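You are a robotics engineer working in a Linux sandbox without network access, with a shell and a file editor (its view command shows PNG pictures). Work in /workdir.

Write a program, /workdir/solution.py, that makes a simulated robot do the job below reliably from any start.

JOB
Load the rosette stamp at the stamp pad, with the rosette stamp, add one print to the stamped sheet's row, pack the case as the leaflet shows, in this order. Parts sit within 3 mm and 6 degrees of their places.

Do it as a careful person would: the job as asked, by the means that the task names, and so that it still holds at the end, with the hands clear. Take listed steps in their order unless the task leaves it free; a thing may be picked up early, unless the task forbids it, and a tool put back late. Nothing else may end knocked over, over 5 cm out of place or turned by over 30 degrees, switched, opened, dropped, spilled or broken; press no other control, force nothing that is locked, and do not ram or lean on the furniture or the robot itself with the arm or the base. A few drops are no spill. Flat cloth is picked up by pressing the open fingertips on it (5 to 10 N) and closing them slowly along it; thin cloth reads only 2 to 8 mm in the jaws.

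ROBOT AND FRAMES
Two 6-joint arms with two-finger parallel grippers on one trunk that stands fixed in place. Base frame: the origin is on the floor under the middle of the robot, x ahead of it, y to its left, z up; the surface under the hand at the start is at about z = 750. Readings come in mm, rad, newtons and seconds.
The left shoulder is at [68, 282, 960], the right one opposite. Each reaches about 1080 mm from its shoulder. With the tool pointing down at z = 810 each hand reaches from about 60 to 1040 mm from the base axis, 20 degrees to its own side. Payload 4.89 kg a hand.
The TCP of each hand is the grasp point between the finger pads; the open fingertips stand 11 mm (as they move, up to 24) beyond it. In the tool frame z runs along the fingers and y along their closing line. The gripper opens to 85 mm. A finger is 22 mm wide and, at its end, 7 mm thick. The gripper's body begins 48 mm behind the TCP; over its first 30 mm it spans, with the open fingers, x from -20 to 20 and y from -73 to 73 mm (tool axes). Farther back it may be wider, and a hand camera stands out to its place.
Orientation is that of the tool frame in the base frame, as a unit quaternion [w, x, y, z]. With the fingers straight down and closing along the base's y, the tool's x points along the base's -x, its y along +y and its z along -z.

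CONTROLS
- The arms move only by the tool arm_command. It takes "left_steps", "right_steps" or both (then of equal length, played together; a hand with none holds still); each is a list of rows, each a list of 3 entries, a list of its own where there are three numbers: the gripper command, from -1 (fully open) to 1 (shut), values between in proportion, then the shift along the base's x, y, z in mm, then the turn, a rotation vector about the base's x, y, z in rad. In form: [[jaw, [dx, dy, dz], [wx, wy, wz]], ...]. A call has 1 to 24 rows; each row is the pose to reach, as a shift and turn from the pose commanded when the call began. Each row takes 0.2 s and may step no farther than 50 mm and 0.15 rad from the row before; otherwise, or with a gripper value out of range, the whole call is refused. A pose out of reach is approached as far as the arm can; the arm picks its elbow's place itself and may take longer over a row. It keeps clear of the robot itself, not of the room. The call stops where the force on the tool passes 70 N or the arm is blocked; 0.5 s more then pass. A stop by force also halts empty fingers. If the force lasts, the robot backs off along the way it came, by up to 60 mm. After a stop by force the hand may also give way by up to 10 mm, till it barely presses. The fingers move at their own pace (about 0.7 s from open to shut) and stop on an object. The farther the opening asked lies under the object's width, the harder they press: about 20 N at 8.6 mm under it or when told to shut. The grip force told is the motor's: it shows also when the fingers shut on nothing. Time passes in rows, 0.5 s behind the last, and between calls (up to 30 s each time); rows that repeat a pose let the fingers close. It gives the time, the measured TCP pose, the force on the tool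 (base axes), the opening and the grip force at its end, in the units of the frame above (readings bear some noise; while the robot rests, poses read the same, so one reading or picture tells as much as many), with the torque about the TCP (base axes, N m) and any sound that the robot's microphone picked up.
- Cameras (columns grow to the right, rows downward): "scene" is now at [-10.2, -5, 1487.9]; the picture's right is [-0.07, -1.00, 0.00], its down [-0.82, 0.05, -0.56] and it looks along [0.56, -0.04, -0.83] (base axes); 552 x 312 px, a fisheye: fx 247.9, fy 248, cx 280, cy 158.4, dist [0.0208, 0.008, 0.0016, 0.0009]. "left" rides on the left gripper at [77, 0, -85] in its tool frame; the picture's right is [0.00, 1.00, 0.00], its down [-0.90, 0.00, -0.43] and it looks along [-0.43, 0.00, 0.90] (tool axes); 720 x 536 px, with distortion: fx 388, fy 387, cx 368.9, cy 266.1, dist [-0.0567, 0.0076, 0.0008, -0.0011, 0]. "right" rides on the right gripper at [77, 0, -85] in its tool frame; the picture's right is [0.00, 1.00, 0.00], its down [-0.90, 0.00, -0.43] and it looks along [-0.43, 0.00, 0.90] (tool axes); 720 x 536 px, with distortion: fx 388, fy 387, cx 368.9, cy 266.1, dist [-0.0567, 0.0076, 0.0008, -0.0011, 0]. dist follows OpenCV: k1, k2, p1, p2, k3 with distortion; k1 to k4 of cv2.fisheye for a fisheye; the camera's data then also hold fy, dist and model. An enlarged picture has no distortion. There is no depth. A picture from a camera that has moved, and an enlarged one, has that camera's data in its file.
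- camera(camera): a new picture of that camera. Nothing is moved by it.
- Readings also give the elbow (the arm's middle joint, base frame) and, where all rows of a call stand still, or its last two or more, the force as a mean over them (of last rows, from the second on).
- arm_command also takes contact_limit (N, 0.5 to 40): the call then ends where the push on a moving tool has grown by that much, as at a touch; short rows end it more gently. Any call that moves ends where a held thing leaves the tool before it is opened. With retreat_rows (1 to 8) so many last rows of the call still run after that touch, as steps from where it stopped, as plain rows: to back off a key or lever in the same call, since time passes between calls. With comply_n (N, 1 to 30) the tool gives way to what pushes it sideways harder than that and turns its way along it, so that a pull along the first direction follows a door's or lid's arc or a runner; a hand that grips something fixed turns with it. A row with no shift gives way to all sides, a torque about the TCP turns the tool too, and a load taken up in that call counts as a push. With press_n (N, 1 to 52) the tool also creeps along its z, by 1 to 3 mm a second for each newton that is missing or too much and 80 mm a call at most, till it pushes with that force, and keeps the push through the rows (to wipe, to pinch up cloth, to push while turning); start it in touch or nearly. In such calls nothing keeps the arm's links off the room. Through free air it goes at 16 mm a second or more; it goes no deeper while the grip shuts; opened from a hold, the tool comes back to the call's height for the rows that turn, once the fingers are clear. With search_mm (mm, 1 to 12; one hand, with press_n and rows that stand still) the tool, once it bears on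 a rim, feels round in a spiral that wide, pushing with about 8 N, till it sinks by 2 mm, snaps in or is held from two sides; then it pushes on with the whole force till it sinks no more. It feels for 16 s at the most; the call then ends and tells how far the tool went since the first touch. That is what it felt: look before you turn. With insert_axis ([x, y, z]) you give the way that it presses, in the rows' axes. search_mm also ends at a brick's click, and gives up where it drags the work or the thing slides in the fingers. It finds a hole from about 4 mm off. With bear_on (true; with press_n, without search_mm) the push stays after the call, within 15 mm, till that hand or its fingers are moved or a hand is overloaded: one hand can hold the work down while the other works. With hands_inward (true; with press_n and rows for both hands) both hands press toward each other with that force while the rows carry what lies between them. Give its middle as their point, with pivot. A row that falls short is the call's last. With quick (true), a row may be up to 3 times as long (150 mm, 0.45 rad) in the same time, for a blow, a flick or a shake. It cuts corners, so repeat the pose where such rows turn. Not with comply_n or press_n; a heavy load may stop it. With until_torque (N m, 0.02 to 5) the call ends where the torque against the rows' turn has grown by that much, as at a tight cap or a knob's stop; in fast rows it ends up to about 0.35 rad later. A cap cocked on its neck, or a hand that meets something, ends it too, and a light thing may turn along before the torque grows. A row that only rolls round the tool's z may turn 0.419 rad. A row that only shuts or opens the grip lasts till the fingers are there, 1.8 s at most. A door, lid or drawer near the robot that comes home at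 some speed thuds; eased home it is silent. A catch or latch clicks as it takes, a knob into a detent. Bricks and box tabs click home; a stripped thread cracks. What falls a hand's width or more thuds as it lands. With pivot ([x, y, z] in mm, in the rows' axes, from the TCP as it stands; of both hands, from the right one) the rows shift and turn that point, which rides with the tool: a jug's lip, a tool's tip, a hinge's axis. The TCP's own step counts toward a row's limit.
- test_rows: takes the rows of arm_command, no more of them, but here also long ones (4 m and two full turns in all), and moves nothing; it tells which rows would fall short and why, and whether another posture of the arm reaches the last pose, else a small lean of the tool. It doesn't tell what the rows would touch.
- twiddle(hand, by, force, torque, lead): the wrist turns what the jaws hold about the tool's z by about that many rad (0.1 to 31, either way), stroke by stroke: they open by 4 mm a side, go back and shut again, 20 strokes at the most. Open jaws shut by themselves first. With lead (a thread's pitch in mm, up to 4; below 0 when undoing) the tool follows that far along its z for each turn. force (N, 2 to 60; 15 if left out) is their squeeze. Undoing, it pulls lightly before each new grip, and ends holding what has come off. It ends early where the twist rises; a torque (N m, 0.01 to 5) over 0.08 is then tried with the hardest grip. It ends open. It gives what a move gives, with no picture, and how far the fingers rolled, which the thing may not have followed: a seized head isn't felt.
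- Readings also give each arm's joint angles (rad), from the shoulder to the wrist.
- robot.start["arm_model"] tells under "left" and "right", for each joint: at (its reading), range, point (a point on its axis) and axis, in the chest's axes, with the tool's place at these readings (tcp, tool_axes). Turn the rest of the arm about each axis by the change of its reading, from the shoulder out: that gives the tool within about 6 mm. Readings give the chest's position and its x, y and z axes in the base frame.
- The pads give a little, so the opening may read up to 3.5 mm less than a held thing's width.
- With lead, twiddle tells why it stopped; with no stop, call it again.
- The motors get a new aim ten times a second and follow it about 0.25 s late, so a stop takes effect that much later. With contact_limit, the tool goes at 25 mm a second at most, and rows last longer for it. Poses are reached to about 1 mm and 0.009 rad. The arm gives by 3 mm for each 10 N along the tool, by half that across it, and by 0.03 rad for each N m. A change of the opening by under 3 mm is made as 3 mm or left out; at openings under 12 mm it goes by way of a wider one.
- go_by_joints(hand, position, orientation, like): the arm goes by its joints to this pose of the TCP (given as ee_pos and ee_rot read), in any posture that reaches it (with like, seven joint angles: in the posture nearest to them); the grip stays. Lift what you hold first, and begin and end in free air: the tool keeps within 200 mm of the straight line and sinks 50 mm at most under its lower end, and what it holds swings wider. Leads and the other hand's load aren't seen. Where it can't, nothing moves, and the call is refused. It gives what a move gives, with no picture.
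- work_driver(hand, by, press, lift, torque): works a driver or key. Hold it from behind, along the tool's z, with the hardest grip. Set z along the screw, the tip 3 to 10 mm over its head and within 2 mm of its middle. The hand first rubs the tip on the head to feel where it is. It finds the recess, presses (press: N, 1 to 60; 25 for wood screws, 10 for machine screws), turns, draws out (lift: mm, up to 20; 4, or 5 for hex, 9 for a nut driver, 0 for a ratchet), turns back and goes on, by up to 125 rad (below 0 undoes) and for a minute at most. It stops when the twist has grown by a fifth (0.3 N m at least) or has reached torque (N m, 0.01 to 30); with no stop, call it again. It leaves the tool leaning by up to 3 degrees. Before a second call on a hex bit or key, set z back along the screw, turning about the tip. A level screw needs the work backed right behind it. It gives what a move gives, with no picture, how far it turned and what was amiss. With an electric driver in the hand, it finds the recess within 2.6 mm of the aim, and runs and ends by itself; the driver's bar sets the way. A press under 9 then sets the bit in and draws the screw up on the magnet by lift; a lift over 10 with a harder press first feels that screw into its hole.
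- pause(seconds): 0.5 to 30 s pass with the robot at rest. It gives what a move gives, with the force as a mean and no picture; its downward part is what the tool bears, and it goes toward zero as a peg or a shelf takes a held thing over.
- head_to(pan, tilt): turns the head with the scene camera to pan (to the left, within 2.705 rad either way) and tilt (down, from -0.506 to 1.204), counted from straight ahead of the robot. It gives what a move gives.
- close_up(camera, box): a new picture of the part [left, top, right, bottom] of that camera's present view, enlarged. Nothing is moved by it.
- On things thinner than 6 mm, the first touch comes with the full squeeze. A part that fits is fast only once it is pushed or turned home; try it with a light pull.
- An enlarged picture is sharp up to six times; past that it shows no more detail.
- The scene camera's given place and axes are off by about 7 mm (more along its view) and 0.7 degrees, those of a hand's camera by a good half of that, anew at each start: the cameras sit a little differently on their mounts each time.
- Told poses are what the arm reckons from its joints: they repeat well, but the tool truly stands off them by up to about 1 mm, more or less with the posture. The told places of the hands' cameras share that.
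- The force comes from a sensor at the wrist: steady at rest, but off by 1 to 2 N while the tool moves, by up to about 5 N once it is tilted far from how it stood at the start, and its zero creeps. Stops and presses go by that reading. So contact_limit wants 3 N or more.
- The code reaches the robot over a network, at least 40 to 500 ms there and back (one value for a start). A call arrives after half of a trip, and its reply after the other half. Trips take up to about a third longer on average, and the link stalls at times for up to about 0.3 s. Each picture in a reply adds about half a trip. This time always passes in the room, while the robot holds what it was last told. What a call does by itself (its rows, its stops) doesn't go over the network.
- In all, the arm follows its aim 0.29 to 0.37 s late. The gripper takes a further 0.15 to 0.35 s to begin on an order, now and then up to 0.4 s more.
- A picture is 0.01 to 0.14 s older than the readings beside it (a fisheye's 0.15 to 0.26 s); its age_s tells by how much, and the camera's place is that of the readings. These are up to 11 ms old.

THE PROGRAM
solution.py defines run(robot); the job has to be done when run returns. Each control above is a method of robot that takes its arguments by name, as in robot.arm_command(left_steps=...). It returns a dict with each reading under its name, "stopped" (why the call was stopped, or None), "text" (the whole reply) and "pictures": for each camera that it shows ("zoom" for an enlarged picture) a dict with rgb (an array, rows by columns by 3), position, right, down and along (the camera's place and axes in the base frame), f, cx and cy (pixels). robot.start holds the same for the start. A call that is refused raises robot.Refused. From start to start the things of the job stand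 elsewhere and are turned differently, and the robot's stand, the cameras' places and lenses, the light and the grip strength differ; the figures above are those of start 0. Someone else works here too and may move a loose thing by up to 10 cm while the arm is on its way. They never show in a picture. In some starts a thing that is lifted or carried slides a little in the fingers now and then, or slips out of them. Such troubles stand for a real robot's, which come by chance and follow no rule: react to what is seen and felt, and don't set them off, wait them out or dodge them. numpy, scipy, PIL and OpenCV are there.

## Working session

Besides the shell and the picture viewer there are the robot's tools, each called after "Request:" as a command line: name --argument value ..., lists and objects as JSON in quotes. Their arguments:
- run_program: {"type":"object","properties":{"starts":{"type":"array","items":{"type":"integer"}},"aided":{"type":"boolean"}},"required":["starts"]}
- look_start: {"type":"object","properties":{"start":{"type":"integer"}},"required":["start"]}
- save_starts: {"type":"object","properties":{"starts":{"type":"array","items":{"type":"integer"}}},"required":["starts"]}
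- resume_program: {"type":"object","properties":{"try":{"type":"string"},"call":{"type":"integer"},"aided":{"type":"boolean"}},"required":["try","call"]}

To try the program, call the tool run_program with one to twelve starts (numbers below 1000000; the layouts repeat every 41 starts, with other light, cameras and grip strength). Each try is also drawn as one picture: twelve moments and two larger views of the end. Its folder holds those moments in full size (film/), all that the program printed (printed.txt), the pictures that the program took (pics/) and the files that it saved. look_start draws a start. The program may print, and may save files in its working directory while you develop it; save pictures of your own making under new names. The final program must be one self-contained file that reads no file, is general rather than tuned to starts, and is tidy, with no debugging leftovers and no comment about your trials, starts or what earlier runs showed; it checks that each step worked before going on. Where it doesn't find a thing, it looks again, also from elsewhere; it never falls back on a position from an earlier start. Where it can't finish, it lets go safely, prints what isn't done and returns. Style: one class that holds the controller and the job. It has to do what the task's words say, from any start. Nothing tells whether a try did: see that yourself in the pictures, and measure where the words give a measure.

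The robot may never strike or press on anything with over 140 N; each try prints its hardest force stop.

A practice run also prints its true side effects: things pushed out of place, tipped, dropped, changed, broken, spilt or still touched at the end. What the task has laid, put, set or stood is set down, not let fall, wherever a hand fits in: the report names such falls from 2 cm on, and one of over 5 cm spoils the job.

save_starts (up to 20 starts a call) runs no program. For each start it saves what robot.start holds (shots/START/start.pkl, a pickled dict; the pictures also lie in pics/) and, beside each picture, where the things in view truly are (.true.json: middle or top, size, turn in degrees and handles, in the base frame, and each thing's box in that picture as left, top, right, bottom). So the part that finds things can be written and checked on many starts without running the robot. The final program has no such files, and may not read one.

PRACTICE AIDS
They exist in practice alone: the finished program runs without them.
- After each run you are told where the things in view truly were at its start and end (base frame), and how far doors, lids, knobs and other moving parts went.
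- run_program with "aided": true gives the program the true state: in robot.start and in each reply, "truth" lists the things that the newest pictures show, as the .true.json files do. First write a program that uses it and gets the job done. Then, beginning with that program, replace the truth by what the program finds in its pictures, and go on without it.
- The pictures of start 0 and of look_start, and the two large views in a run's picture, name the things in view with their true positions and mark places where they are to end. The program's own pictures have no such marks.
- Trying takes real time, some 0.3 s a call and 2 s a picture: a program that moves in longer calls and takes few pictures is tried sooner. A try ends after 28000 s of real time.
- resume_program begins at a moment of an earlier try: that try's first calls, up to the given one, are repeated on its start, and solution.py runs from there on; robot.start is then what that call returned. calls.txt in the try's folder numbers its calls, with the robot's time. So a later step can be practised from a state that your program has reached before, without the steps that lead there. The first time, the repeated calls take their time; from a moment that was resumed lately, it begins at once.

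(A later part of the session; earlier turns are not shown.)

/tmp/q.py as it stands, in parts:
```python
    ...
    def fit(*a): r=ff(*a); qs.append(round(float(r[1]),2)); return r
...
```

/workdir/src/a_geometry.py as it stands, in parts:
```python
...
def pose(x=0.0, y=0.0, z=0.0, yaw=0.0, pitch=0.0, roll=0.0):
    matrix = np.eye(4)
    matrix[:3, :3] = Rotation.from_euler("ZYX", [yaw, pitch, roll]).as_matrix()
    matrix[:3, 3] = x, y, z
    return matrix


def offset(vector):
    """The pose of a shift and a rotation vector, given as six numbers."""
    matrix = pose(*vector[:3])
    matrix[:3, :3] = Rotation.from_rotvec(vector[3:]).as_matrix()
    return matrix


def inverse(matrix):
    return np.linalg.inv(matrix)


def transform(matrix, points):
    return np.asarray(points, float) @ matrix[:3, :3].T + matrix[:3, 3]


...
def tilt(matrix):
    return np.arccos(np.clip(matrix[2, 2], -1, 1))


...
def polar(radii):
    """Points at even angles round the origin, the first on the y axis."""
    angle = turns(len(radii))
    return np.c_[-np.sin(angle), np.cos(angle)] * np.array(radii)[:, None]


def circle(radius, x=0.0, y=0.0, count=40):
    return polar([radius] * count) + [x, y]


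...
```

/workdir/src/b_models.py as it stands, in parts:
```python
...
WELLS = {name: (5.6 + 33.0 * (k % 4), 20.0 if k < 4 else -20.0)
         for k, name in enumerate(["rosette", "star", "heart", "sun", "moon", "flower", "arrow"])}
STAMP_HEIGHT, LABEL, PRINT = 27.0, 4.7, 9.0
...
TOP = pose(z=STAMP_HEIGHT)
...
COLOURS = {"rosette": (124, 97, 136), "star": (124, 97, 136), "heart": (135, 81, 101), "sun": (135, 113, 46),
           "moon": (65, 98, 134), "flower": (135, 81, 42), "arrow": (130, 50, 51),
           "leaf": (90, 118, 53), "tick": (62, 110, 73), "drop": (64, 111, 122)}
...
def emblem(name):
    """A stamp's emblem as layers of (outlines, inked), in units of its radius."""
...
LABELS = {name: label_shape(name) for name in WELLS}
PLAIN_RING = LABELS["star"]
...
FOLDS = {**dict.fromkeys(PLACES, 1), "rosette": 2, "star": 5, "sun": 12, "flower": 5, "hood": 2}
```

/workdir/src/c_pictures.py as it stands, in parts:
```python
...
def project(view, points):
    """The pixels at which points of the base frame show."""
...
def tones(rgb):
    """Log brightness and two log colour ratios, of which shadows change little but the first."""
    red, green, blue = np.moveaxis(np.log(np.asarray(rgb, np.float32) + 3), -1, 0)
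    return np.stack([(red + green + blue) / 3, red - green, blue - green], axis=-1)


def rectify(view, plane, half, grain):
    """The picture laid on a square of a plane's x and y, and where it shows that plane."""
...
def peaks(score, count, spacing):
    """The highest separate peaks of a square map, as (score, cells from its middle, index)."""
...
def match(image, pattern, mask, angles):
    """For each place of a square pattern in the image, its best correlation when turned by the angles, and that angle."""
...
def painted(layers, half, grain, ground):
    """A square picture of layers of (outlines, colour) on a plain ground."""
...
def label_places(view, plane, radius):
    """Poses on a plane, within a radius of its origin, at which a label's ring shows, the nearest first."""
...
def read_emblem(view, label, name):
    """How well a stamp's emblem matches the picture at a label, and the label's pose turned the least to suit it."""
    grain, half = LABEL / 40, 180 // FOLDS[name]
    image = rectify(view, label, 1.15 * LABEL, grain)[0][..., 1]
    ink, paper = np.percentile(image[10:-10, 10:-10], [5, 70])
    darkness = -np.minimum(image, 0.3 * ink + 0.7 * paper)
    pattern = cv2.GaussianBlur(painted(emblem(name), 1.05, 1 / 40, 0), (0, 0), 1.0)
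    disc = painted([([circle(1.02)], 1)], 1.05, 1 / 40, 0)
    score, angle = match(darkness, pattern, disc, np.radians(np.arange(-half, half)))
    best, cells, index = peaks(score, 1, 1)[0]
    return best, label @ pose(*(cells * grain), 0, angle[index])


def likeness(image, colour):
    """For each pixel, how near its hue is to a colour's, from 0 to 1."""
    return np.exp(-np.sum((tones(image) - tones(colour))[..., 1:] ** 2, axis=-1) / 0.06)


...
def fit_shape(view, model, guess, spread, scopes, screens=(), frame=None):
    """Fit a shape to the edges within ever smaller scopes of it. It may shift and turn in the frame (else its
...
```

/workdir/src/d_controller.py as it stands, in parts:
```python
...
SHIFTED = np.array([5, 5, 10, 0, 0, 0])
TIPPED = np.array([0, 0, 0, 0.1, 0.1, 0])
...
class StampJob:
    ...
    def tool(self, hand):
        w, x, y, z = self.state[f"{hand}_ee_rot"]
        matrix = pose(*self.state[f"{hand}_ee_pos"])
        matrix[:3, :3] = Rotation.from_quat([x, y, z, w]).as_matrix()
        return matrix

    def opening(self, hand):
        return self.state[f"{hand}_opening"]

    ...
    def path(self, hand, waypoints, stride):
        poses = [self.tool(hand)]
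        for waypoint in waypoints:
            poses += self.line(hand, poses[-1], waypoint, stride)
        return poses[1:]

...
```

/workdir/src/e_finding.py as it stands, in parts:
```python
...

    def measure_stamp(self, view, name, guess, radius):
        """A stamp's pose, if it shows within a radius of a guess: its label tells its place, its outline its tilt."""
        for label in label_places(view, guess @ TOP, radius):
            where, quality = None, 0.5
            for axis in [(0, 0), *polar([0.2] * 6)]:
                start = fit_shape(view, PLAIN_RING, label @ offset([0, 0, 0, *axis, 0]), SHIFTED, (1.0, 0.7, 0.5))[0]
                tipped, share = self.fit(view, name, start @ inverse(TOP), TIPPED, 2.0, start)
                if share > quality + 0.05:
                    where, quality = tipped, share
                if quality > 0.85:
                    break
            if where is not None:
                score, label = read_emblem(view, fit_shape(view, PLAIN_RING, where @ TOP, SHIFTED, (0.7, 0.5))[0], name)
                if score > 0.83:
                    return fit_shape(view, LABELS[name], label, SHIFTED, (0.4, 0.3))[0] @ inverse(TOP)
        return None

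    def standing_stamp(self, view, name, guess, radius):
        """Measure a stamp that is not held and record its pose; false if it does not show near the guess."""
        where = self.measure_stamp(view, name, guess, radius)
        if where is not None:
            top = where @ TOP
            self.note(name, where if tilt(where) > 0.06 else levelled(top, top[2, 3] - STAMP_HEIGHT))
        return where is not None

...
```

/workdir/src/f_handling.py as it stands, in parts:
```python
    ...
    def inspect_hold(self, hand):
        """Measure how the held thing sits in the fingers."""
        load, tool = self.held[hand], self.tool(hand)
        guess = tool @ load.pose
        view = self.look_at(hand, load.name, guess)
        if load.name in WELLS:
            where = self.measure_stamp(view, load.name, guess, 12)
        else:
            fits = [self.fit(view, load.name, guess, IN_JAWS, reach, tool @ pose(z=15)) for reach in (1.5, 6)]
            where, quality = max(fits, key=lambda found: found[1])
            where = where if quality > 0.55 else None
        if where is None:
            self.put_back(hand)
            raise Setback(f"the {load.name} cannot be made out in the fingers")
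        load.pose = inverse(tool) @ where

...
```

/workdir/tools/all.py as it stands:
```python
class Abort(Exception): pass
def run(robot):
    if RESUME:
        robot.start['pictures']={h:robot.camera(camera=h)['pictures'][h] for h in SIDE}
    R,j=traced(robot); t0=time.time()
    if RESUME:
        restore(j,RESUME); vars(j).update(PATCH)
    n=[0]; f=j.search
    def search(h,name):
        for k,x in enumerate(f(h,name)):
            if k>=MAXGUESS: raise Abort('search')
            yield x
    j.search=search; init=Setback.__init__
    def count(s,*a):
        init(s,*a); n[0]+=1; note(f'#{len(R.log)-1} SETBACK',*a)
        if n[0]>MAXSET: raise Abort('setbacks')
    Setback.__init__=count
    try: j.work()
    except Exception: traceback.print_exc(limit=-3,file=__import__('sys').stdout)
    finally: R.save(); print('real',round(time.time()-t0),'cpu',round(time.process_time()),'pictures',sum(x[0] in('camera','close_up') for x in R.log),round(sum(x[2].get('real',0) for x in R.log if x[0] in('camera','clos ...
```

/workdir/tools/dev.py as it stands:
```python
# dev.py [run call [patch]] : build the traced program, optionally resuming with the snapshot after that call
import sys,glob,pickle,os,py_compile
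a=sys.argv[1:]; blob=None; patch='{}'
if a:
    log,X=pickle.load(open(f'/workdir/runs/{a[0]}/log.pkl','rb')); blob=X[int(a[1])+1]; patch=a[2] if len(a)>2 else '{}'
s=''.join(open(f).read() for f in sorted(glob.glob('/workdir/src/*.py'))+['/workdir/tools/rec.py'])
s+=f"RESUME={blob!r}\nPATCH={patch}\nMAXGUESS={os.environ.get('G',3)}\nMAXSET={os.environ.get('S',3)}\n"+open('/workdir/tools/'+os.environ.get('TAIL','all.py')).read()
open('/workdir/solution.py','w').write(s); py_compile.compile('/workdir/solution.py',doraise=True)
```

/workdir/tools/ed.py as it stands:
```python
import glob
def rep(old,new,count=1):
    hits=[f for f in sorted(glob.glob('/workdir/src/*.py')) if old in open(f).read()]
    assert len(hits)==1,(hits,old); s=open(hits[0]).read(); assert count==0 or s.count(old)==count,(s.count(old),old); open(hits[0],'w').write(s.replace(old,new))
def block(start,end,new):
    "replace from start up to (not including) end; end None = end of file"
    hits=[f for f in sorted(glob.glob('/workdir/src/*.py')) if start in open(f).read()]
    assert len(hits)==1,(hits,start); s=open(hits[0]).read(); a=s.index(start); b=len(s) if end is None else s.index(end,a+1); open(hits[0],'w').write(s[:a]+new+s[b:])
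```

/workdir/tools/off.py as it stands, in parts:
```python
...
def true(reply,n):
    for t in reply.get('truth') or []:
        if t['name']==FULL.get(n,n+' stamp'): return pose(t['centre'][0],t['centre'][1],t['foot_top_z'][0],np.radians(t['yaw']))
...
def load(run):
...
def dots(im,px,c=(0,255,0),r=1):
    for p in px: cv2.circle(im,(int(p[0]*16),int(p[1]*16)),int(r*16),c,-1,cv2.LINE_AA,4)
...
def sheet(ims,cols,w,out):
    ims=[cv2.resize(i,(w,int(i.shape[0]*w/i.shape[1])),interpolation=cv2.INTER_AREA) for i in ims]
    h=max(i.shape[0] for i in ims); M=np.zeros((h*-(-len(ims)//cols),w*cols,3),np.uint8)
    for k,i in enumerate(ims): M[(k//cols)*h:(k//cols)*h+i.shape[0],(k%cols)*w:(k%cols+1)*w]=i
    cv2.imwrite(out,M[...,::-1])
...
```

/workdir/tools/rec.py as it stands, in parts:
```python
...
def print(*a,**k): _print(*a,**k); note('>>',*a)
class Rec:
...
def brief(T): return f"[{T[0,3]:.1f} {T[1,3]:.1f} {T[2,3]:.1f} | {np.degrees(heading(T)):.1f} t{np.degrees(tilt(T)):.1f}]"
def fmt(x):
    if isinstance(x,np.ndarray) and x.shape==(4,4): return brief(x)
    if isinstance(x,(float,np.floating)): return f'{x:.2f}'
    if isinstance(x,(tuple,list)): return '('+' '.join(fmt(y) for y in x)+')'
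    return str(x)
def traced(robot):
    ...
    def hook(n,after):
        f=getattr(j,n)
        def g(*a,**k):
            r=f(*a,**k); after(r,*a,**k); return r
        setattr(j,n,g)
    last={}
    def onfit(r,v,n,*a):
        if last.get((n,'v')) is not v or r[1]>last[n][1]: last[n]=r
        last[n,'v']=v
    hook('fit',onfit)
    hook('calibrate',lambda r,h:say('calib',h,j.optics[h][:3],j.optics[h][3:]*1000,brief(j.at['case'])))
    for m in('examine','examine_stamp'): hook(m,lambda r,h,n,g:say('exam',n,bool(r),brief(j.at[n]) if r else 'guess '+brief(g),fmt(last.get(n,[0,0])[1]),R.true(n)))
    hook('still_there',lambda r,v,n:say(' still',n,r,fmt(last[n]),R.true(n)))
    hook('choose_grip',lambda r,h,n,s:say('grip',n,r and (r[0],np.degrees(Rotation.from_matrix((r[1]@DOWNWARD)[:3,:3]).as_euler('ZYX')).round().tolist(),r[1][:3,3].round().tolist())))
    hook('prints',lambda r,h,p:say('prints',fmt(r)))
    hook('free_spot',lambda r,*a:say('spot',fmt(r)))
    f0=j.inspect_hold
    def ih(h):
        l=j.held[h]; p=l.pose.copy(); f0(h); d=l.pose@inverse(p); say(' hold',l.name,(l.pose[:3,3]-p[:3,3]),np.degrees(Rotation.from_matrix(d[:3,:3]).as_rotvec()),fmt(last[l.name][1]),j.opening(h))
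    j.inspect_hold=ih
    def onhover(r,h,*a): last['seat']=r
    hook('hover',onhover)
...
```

```bash
cd /workdir && sed -i 's/np.percentile(image\[10:-10, 10:-10\], \[5, 70\])/np.percentile(image[10:-10, 10:-10], [5, 70]).tolist()/' src/c_pictures.py && python3 /tmp/q.py | sed 's/array//'
```

```text
65 exam rosette (([ 0.56, -0.28,  1.4 ]), 0, 0.1) 0 [1.0] [[0.76, 0.27, 0.27], 0.95] 0.6
73 hold rosette False 2 [0.83, 0.32, 0.72, 0.42, 0.57, 0.4, 0.43] [[0.8, 0.21, 0.21], 0.82] 0.9
82 hold rosette (([0.17, 0.66, 0.84]), 0, 0.8) 1 [0.93] [[0.79, 0.22, 0.22], 0.89] 0.5
129 hold rosette (([-1.76,  1.64,  1.49]), 0, 1.6) 0 [1.0] [[0.79, 0.22, 0.19], 0.92] 0.5
135 exam rosette (([0.09, 0.63, 0.54]), 0, 0.2) 0 [1.0] [[0.81, 0.26, 0.23], 0.95] 0.5
137 exam star (([0.7 , 1.  , 0.47]), 0, 0.1) 0 [1.0] [[0.89, 0.3, 0.27], 0.95] 0.3
145 hold star False 0 [0.97] [[0.93, 0.24, 0.24], 0.68] 0.3
151 exam star (([-0.16,  0.14,  0.91]), -1, 0.1) 0 [1.0] [[0.96, 0.25, 0.25], 0.95] 0.3
156 exam heart (([0.23, 0.24, 0.54]), 0, 0.1) 0 [0.99] [[0.98, 0.31, 0.28], 0.96] 1.0
164 hold heart (([-0.76,  0.47, -0.27]), -1, 0.1) 0 [0.97] [[0.83, 0.24, 0.23], 0.91] 0.9
170 exam heart (([-0.07, -0.23,  0.02]), 0, 0.1) 0 [1.0] [[0.97, 0.26, 0.25], 0.96] 1.0
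172 exam sun (([-0.39,  0.47,  0.09]), 0, 0.1) 0 [0.99] [[0.95, 0.3, 0.28], 0.93] 0.2
180 hold sun (([-0.68,  0.9 ,  0.04]), 0, 0.9) 0 [0.98] [[0.76, 0.21, 0.2], 0.91] 0.2
186 exam sun (([-0.2 ,  0.25, -0.39]), 0, 11.7) 12 [0.0, 1.0] [[0.89, 0.32, 0.31], 0.93] 0.2
188 exam moon (([ 0.09,  0.11, -0.26]), 0, 0.2) 0 [1.0] [[0.96, 0.3, 0.26], 0.95] 1.0
196 hold moon (([-0.34, -0.26,  0.25]), 0, 0.4) 1 [1.0] [[0.93, 0.25, 0.21], 0.93] 1.0
202 exam moon (([-0.11,  0.63,  0.08]), 0, 0.2) 0 [1.0] [[0.95, 0.23, 0.22], 0.95] 1.0
204 exam flower (([ 0.02,  0.  , -0.36]), -1, 0.0) 0 [1.0] [[0.97, 0.31, 0.27], 0.95] 0.3
212 hold flower (([-0.33, -0.24,  0.65]), 0, 0.1) 0 [0.96] [[0.94, 0.29, 0.23], 0.96] 0.3
218 exam flower (([-0.32,  0.31, -0.35]), 0, 0.2) 0 [1.0] [[0.97, 0.29, 0.25], 0.96] 0.3
220 exam arrow (([0.3 , 0.13, 0.55]), 0, 0.1) 0 [1.0] [[0.96, 0.33, 0.32], 0.94] 1.0
224 exam arrow False 0 [1.0] [[0.66, 0.31, 0.3], 0.51] 0.9
228 exam arrow (([-0.6 ,  1.19,  0.6 ]), 0, 0.2) 0 [1.0] [[0.96, 0.3, 0.29], 0.94] 1.0
236 hold arrow (([-0.68,  1.05,  0.31]), 0, 0.2) 0 [1.0] [[0.87, 0.21, 0.19], 0.87] 1.0
242 exam arrow (([-0.02, -1.28,  0.53]), 1, 3.8) 0 [0.9] [[0.94, 0.27, 0.22], 0.93] 1.0
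246 exam star (([0.05, 0.39, 0.08]), 0, 0.2) 0 [1.0] [[0.98, 0.28, 0.25], 0.94] 0.3
248 exam arrow (([ 0.22, -0.39, -0.09]), 1, 0.2) 0 [1.0] [[0.95, 0.22, 0.22], 0.94] 1.0
65 exam rosette (([ 0.35, -0.15,  0.53]), -1, 0.1) 0 [1.0] [[0.75, 0.28, 0.27], 0.95] 0.5
73 hold rosette (([-0.91,  0.37,  0.97]), -1, 1.0) 1 [0.95] [[0.82, 0.23, 0.21], 0.95] 0.5
82 hold rosette False 1 [0.75, 0.34, 0.3, 0.28, 0.37, 0.44, 0.5] [[0.79, 0.23, 0.17], 0.82] 0.8
128 hold rosette (([-0.65, -0.35, -0.24]), 0, 0.3) 0 [1.0] [[0.79, 0.19, 0.17], 0.87] 0.5
134 exam rosette (([ 0.25, -0.32,  0.59]), 0, 0.1) 0 [1.0] [[0.81, 0.27, 0.26], 0.95] 0.5
136 exam star (([-0.03,  0.38,  0.63]), 0, 0.1) 0 [0.99] [[0.92, 0.28, 0.27], 0.95] 0.3
144 hold star False 1 [0.92] [[0.95, 0.25, 0.24], 0.62] 0.3
150 exam star (([0.58, 0.25, 0.86]), -1, 0.2) 0 [1.0] [[0.92, 0.27, 0.24], 0.95] 0.3
155 exam heart (([-0.36,  1.45, -0.14]), 0, 0.5) 0 [0.98] [[0.97, 0.28, 0.24], 0.94] 1.0
159 exam heart (([-0.29,  1.58, -0.26]), 0, 0.2) 0 [0.98] [[0.97, 0.38, 0.28], 0.94] 1.0
167 hold heart (([0.28, 0.56, 0.01]), -3, 0.2) 0 [0.95] [[0.93, 0.27, 0.25], 0.83] 0.9
173 hold heart (([-0.06,  0.77, -0.33]), -3, 1.0) 1 [0.9] [[0.92, 0.29, 0.25], 0.83] 1.0
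179 exam heart (([-0.73,  0.93, -0.24]), -1, 0.2) 0 [0.98] [[0.97, 0.26, 0.25], 0.94] 0.9
181 exam sun (([-0.85,  1.07, -0.07]), 0, 0.6) 0 [0.98] [[0.96, 0.28, 0.26], 0.91] 0.2
185 exam sun (([-0.44,  0.84, -0.43]), 0, 0.5) 0 [0.99] [[0.97, 0.28, 0.25], 0.91] 0.2
193 hold sun False 0 [0.95] [[0.76, 0.26, 0.23], 0.8] 0.2
199 exam sun (([ 0.18,  1.31, -0.4 ]), -1, 11.9) 12 [0.0, 0.97] [[0.88, 0.27, 0.26], 0.9] 0.2
203 exam sun (([ 0.1 ,  1.25, -0.58]), -1, 12.0) 12 [0.0, 0.98] [[0.84, 0.26, 0.26], 0.9] 0.2
207 exam sun (([-0.04,  1.02, -0.68]), -1, 12.0) 12 [0.0, 0.95] [[0.84, 0.26, 0.25], 0.9] 0.2
211 exam sun (([-0.02,  1.29, -0.45]), -1, 12.0) 12 [0.0, 0.94] [[0.86, 0.29, 0.28], 0.9] 0.2
```

```bash
cd /workdir/tools && cat > /tmp/e.py <<'E'
from ed import *
block("def read_emblem(","def likeness(",'''def read_emblem(view, label, name):
    """How well a stamp's emblem matches the picture at a label, and the label's pose turned the least to suit it."""
    def details(image):
        return cv2.GaussianBlur(image, (0, 0), 1.2) - cv2.GaussianBlur(image, (0, 0), 4.0)

    grain, half = LABEL / 40, 180 // FOLDS[name]
    darkness = -tones(rectify(view, label, 1.3 * LABEL, grain)[0])[..., 0]
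    pattern, disc = (painted(layers, 1.2, 1 / 40, 0) for layers in (emblem(name), [([circle(1)], 1)]))
    score, angle = match(details(darkness), details(pattern), disc, np.radians(np.arange(-half, half)))
    best, cells, index = peaks(score, 1, 1)[0]
    return best, label @ pose(*(cells * grain), 0, angle[index])


''')
E
PYTHONPATH=. python3 /tmp/e.py && cd .. && python3 /tmp/q.py | sed 's/array//' | grep -E 'hold|224|rosette'; cat > /tmp/r.py <<'E'
import sys,re,time; sys.path.insert(0,'/workdir/tools')
from off import *
j,log,V,X=load('014_start0'); ims=[]
for k in (65,129):
    v=V[k](); t=true(v.reply,'rosette'); G=j.at['rosette'] if k==65 else v.tool@j.held['left'].pose
    S=j.measure_stamp(v,'rosette',G,12); L=S@TOP
    im=rectify(v,L,6,0.03)[0]; im=np.ascontiguousarray((255*np.clip(im/np.percentile(im,99),0,1)).astype(np.uint8))
    for m in LABELS['rosette'].marks: dots(im,m.loop[:,:2]/0.03+200,(0,255,0),1)
    ims.append(im)
sheet(ims,2,500,'/tmp/m.png')
for run,ks in (('014_start0',(156,172,188,204,220,224,228)),):
  for k in ks:
    v=V[k](); out=[]
    for t in v.reply['truth']:
        n=t['name'].split()[0]
        if n in COLOURS:
            T=true(v.reply,n); px=project(v,transform(T,[0,0,27]))
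            if not(40<px[0]<680 and 40<px[1]<496): continue
            L=label_places(v,T@TOP,3)
            if not L: continue
            L=fit_shape(v,PLAIN_RING,L[0],SHIFTED,(1,.7,.5))[0]
            if n in('leaf','tick','drop') or k==156: print(k,n,{m:round(float(read_emblem(v,L,m)[0]),2) for m in WELLS})
E
python3 /tmp/r.py
```

```text
65 exam rosette (([ 0.56, -0.28,  1.4 ]), 0, 0.1) 0 [1.0] [[0.76, 0.27, 0.27], 0.98] 0.6
73 hold rosette (([ 1.17,  0.27, -0.44]), -1, 1.8) 2 [0.83, 0.32, 0.72, 0.42, 0.57, 0.4, 0.43] [[0.8, 0.21, 0.21], 0.85] 0.9
82 hold rosette (([0.17, 0.66, 0.84]), 0, 0.8) 1 [0.93] [[0.79, 0.22, 0.22], 0.95] 0.6
129 hold rosette (([-1.76,  1.64,  1.49]), 0, 1.6) 0 [1.0] [[0.79, 0.22, 0.19], 0.95] 0.5
135 exam rosette (([0.09, 0.63, 0.54]), 0, 0.2) 0 [1.0] [[0.81, 0.26, 0.23], 0.99] 0.5
145 hold star (([-0.45,  0.72, -0.01]), 0, 0.1) 0 [0.97] [[0.93, 0.24, 0.24], 0.93] 0.3
164 hold heart (([-0.76,  0.47, -0.26]), 0, 0.1) 0 [0.97] [[0.83, 0.24, 0.23], 0.96] 1.0
180 hold sun (([-0.68,  0.9 ,  0.04]), 0, 0.9) 0 [0.98] [[0.76, 0.21, 0.2], 0.96] 0.2
196 hold moon (([-0.34, -0.26,  0.25]), 0, 0.4) 1 [1.0] [[0.93, 0.25, 0.21], 0.96] 1.0
212 hold flower (([-0.33, -0.24,  0.65]), 0, 0.1) 0 [0.96] [[0.94, 0.29, 0.23], 0.98] 0.3
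224 exam arrow False 0 [1.0] [[0.66, 0.31, 0.3], 0.58] 1.0
236 hold arrow (([-0.68,  1.05,  0.31]), 0, 0.2) 0 [1.0] [[0.87, 0.21, 0.19], 0.92] 1.0
65 exam rosette (([ 0.35, -0.15,  0.53]), -1, 0.1) 0 [1.0] [[0.75, 0.28, 0.27], 0.98] 0.6
73 hold rosette (([-0.91,  0.37,  0.97]), -1, 1.0) 1 [0.95] [[0.82, 0.23, 0.21], 0.98] 0.5
82 hold rosette (([ 0.33, -0.52, -0.22]), -1, 0.2) 1 [0.75, 0.34, 0.3, 0.28, 0.37, 0.44, 0.5] [[0.79, 0.23, 0.17], 0.87] 0.9
128 hold rosette (([-0.65, -0.35, -0.24]), 0, 0.3) 0 [1.0] [[0.79, 0.19, 0.17], 0.9] 0.6
134 exam rosette (([ 0.25, -0.32,  0.59]), 0, 0.1) 0 [1.0] [[0.81, 0.27, 0.26], 0.98] 0.6
144 hold star (([-0.13,  0.23,  0.22]), 1, 0.7) 1 [0.92] [[0.95, 0.25, 0.24], 0.95] 0.3
167 hold heart (([ 0.29,  0.55, -0.  ]), -2, 0.2) 0 [0.95] [[0.93, 0.27, 0.25], 0.95] 1.1
173 hold heart (([-0.05,  0.77, -0.33]), -1, 1.0) 1 [0.9] [[0.92, 0.29, 0.25], 0.95] 1.1
193 hold sun (([-0.93,  1.29, -0.1 ]), 0, 0.3) 0 [0.95] [[0.76, 0.26, 0.23], 0.95] 0.2
156 heart {'rosette': 0.49, 'star': 0.78, 'heart': 0.97, 'sun': 0.64, 'moon': 0.79, 'flower': 0.72, 'arrow': 0.77}
224 leaf {'rosette': 0.41, 'star': 0.62, 'heart': 0.7, 'sun': 0.51, 'moon': 0.66, 'flower': 0.64, 'arrow': 0.69}
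```

View /tmp/m.png

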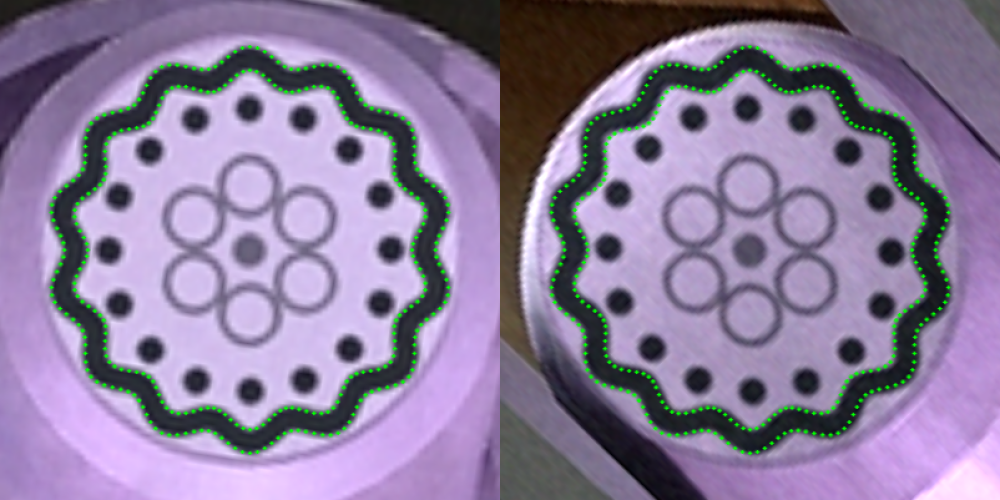

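```bash
cd /workdir/tools && cat > /tmp/e.py <<'E'
from ed import *
block("    def measure_stamp(","    def standing_stamp(",'''    def measure_stamp(self, view, name, guess, radius, likeness_needed=0.85):
        """A stamp's pose, if it shows within a radius of a guess: its label tells its place, its outline its tilt."""
        def outline_fit(label):
            return self.fit(view, name, label @ inverse(TOP), TIPPED, 2.0, label)

        for label in label_places(view, guess @ TOP, radius):
            where, quality = None, 0.5
            for axis in [(0, 0), *polar([0.2] * 6)]:
                start = label @ offset([0, 0, 0, *axis, 0])
                tipped, share = outline_fit(fit_shape(view, PLAIN_RING, start, SHIFTED, (1.0, 0.7, 0.5))[0])
                if share > quality + 0.05:
                    where, quality = tipped, share
                if quality > 0.93:
                    break
            if where is not None:
                score, label = read_emblem(view, fit_shape(view, PLAIN_RING, where @ TOP, SHIFTED, (0.7, 0.5))[0], name)
                if score > likeness_needed:
                    exact = fit_shape(view, LABELS[name], label, SHIFTED + TIPPED, (0.4, 0.3, 0.2))[0]
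                    return outline_fit(pose(*(exact - label)[:3, 3]) @ label)[0]
        return None

''')
rep("self.measure_stamp(view, load.name, guess, 12)","self.measure_stamp(view, load.name, guess, 12, likeness_needed=0.7)")
E
PYTHONPATH=. python3 /tmp/e.py && cd .. && python3 /tmp/q.py | sed 's/array//' | sed -E 's/\[\[[^]]*\], /[/' | cut -c1-130
```

```text
65 exam rosette (([ 0.46, -0.27,  1.68]), 0, 0.0) 0 [1.0, 1.0] [0.98] 0.7
73 hold rosette False 2 [0.83, 0.32, 0.72, 0.42, 0.57, 0.4, 0.43] [0.85] 0.9
82 hold rosette (([0.11, 0.69, 0.82]), 0, 0.7) 1 [0.93, 0.93] [0.95] 0.6
129 hold rosette (([-0.57,  0.7 ,  0.59]), 0, 0.6) 0 [1.0, 0.98] [0.95] 0.6
135 exam rosette (([0.08, 0.63, 0.57]), 0, 0.2) 0 [1.0, 1.0] [0.99] 0.6
137 exam star (([0.7 , 1.01, 0.53]), 0, 0.1) 0 [1.0, 1.0] [0.97] 0.3
145 hold star (([-0.36,  0.57, -0.24]), 0, 0.2) 0 [0.97, 0.95] [0.93] 0.3
151 exam star (([-0.15,  0.13,  0.86]), -1, 0.0) 0 [1.0, 1.0] [0.97] 0.3
156 exam heart (([0.17, 0.24, 0.79]), 0, 0.1) 0 [0.99, 0.97] [0.97] 1.1
164 hold heart (([-0.61,  0.26, -0.51]), 0, 0.2) 0 [0.97, 0.97] [0.96] 1.1
170 exam heart (([-0.11, -0.23,  0.26]), 0, 0.1) 0 [1.0, 1.0] [0.97] 1.0
172 exam sun (([-0.42,  0.45,  0.26]), 0, 0.1) 0 [0.99, 1.0] [0.97] 0.2
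180 hold sun (([-0.5 ,  0.65, -0.17]), 0, 0.3) 0 [0.98, 0.97] [0.96] 0.2
186 exam sun (([-0.11,  0.26, -0.86]), 0, 11.8) 12 [0.0, 1.0, 0.99] [0.96] 0.2
188 exam moon (([ 0.07,  0.11, -0.04]), 1, 0.1) 0 [1.0, 1.0] [0.96] 1.1
196 hold moon (([-0.42, -0.27,  0.41]), 0, 0.4) 1 [1.0, 1.0] [0.96] 1.1
202 exam moon (([-0.16,  0.62,  0.29]), 0, 0.2) 0 [1.0, 1.0] [0.96] 1.1
204 exam flower (([-0.02, -0.01, -0.1 ]), -1, 0.1) 0 [1.0, 1.0] [0.97] 0.3
212 hold flower (([-0.39, -0.34,  0.84]), 0, 0.3) 0 [0.96, 0.96] [0.98] 0.3
218 exam flower (([-0.28,  0.32, -0.54]), 0, 0.2) 0 [1.0, 1.0] [0.97] 0.3
220 exam arrow (([0.28, 0.12, 0.76]), 0, 0.1) 0 [1.0, 0.99] [0.93] 1.1
224 exam arrow False 0 [1.0] [0.58] 1.0
228 exam arrow (([-0.62,  1.18,  0.82]), 0, 0.1) 0 [1.0, 1.0] [0.93] 1.1
236 hold arrow (([-0.61,  0.96,  0.13]), 0, 0.2) 0 [1.0, 0.97] [0.92] 1.1
242 exam arrow (([-0.08, -1.3 ,  0.6 ]), 1, 3.8) 0 [0.9, 0.47, 0.39, 0.9, 0.5, 0.54, 0.39, 0.9] [0.93] 1.4
246 exam star (([-0.01,  0.38,  0.33]), 0, 0.2) 0 [1.0, 1.0] [0.96] 0.3
248 exam arrow (([ 0.17, -0.39,  0.17]), 1, 0.2) 0 [1.0, 1.0] [0.93] 1.2
65 exam rosette (([ 0.28, -0.13,  0.73]), -1, 0.1) 0 [1.0, 1.0] [0.98] 0.6
73 hold rosette (([-0.46,  0.14,  0.65]), -1, 0.9) 1 [0.95, 0.9] [0.98] 0.6
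82 hold rosette (([-0.33, -0.11,  0.32]), -1, 0.3) 1 [0.75, 0.34, 0.3, 0.28, 0.37, 0.44, 0.5, 0.75] [0.87] 0.9
128 hold rosette (([-0.88, -0.36,  0.01]), 0, 0.2) 0 [1.0, 1.0] [0.9] 0.6
134 exam rosette (([ 0.23, -0.31,  0.64]), 0, 0.1) 0 [1.0, 1.0] [0.98] 0.6
136 exam star (([-0.07,  0.38,  0.9 ]), 0, 0.1) 0 [0.99, 0.97] [0.97] 0.3
144 hold star (([-0.07,  0.12,  0.04]), 1, 0.7) 1 [0.92, 0.46, 0.37, 0.54, 0.56, 0.39, 0.39, 0.92] [0.95] 0.6
150 exam star (([0.7 , 0.13, 0.48]), -1, 0.2) 0 [1.0, 1.0] [0.97] 0.4
155 exam heart (([-0.27,  1.47, -0.46]), 0, 0.5) 0 [0.98, 1.0] [0.95] 1.1
159 exam heart (([-0.28,  1.58, -0.39]), 0, 0.3) 0 [0.98, 0.98] [0.95] 1.1
167 hold heart (([ 0.32,  0.5 , -0.1 ]), -2, 0.1) 0 [0.95, 0.95] [0.95] 1.1
173 hold heart (([-0.09,  0.81, -0.44]), -1, 0.4) 1 [0.9, 0.42, 0.44, 0.53, 0.64, 0.7, 0.48, 0.9] [0.95] 1.5
179 exam heart (([-0.67,  0.93, -0.49]), -1, 0.3) 0 [0.98, 1.0] [0.95] 1.1
181 exam sun (([-0.8 ,  1.07, -0.31]), 0, 0.6) 0 [0.98, 1.0] [0.95] 0.2
185 exam sun (([-0.39,  0.84, -0.66]), 0, 0.6) 0 [0.99, 0.99] [0.95] 0.2
193 hold sun (([-0.89,  1.22, -0.05]), 0, 0.3) 0 [0.95, 0.95] [0.95] 0.2
199 exam sun (([ 0.3 ,  1.29, -1.02]), -1, 12.0) 12 [0.0, 0.97, 0.99] [0.95] 0.3
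203 exam sun (([ 0.24,  1.23, -1.28]), -1, 12.1) 12 [0.0, 0.98, 0.99] [0.95] 0.3
207 exam sun (([ 0.1 ,  1.  , -1.31]), -1, 12.0) 12 [0.0, 0.95, 0.97] [0.95] 0.3
211 exam sun (([ 0.1 ,  1.27, -1.02]), -1, 12.0) 12 [0.0, 0.94, 0.93] [0.95] 0.2
```

```bash
cd /workdir && sed -i 's/where if tilt(where) > 0.06 else/where if tilt(where) > 0.1 else/' src/e_finding.py && python3 - <<'E'
s=open('tools/rec.py').read()
s=s.replace("fmt(last[n]),R.true(n)))\n    hook('choose","brief(j.at[n]),fmt(last.get(n,[0,0])[1]),R.true(n)))\n    hook('choose")
s=s.replace("fmt(last[l.name][1]),j.opening(h))","fmt(last.get(l.name,[0,0])[1]),j.opening(h),R.true(l.name))")
open('tools/rec.py','w').write(s)
E
S=8 G=6 python3 tools/dev.py
```

```text
(no output)
```

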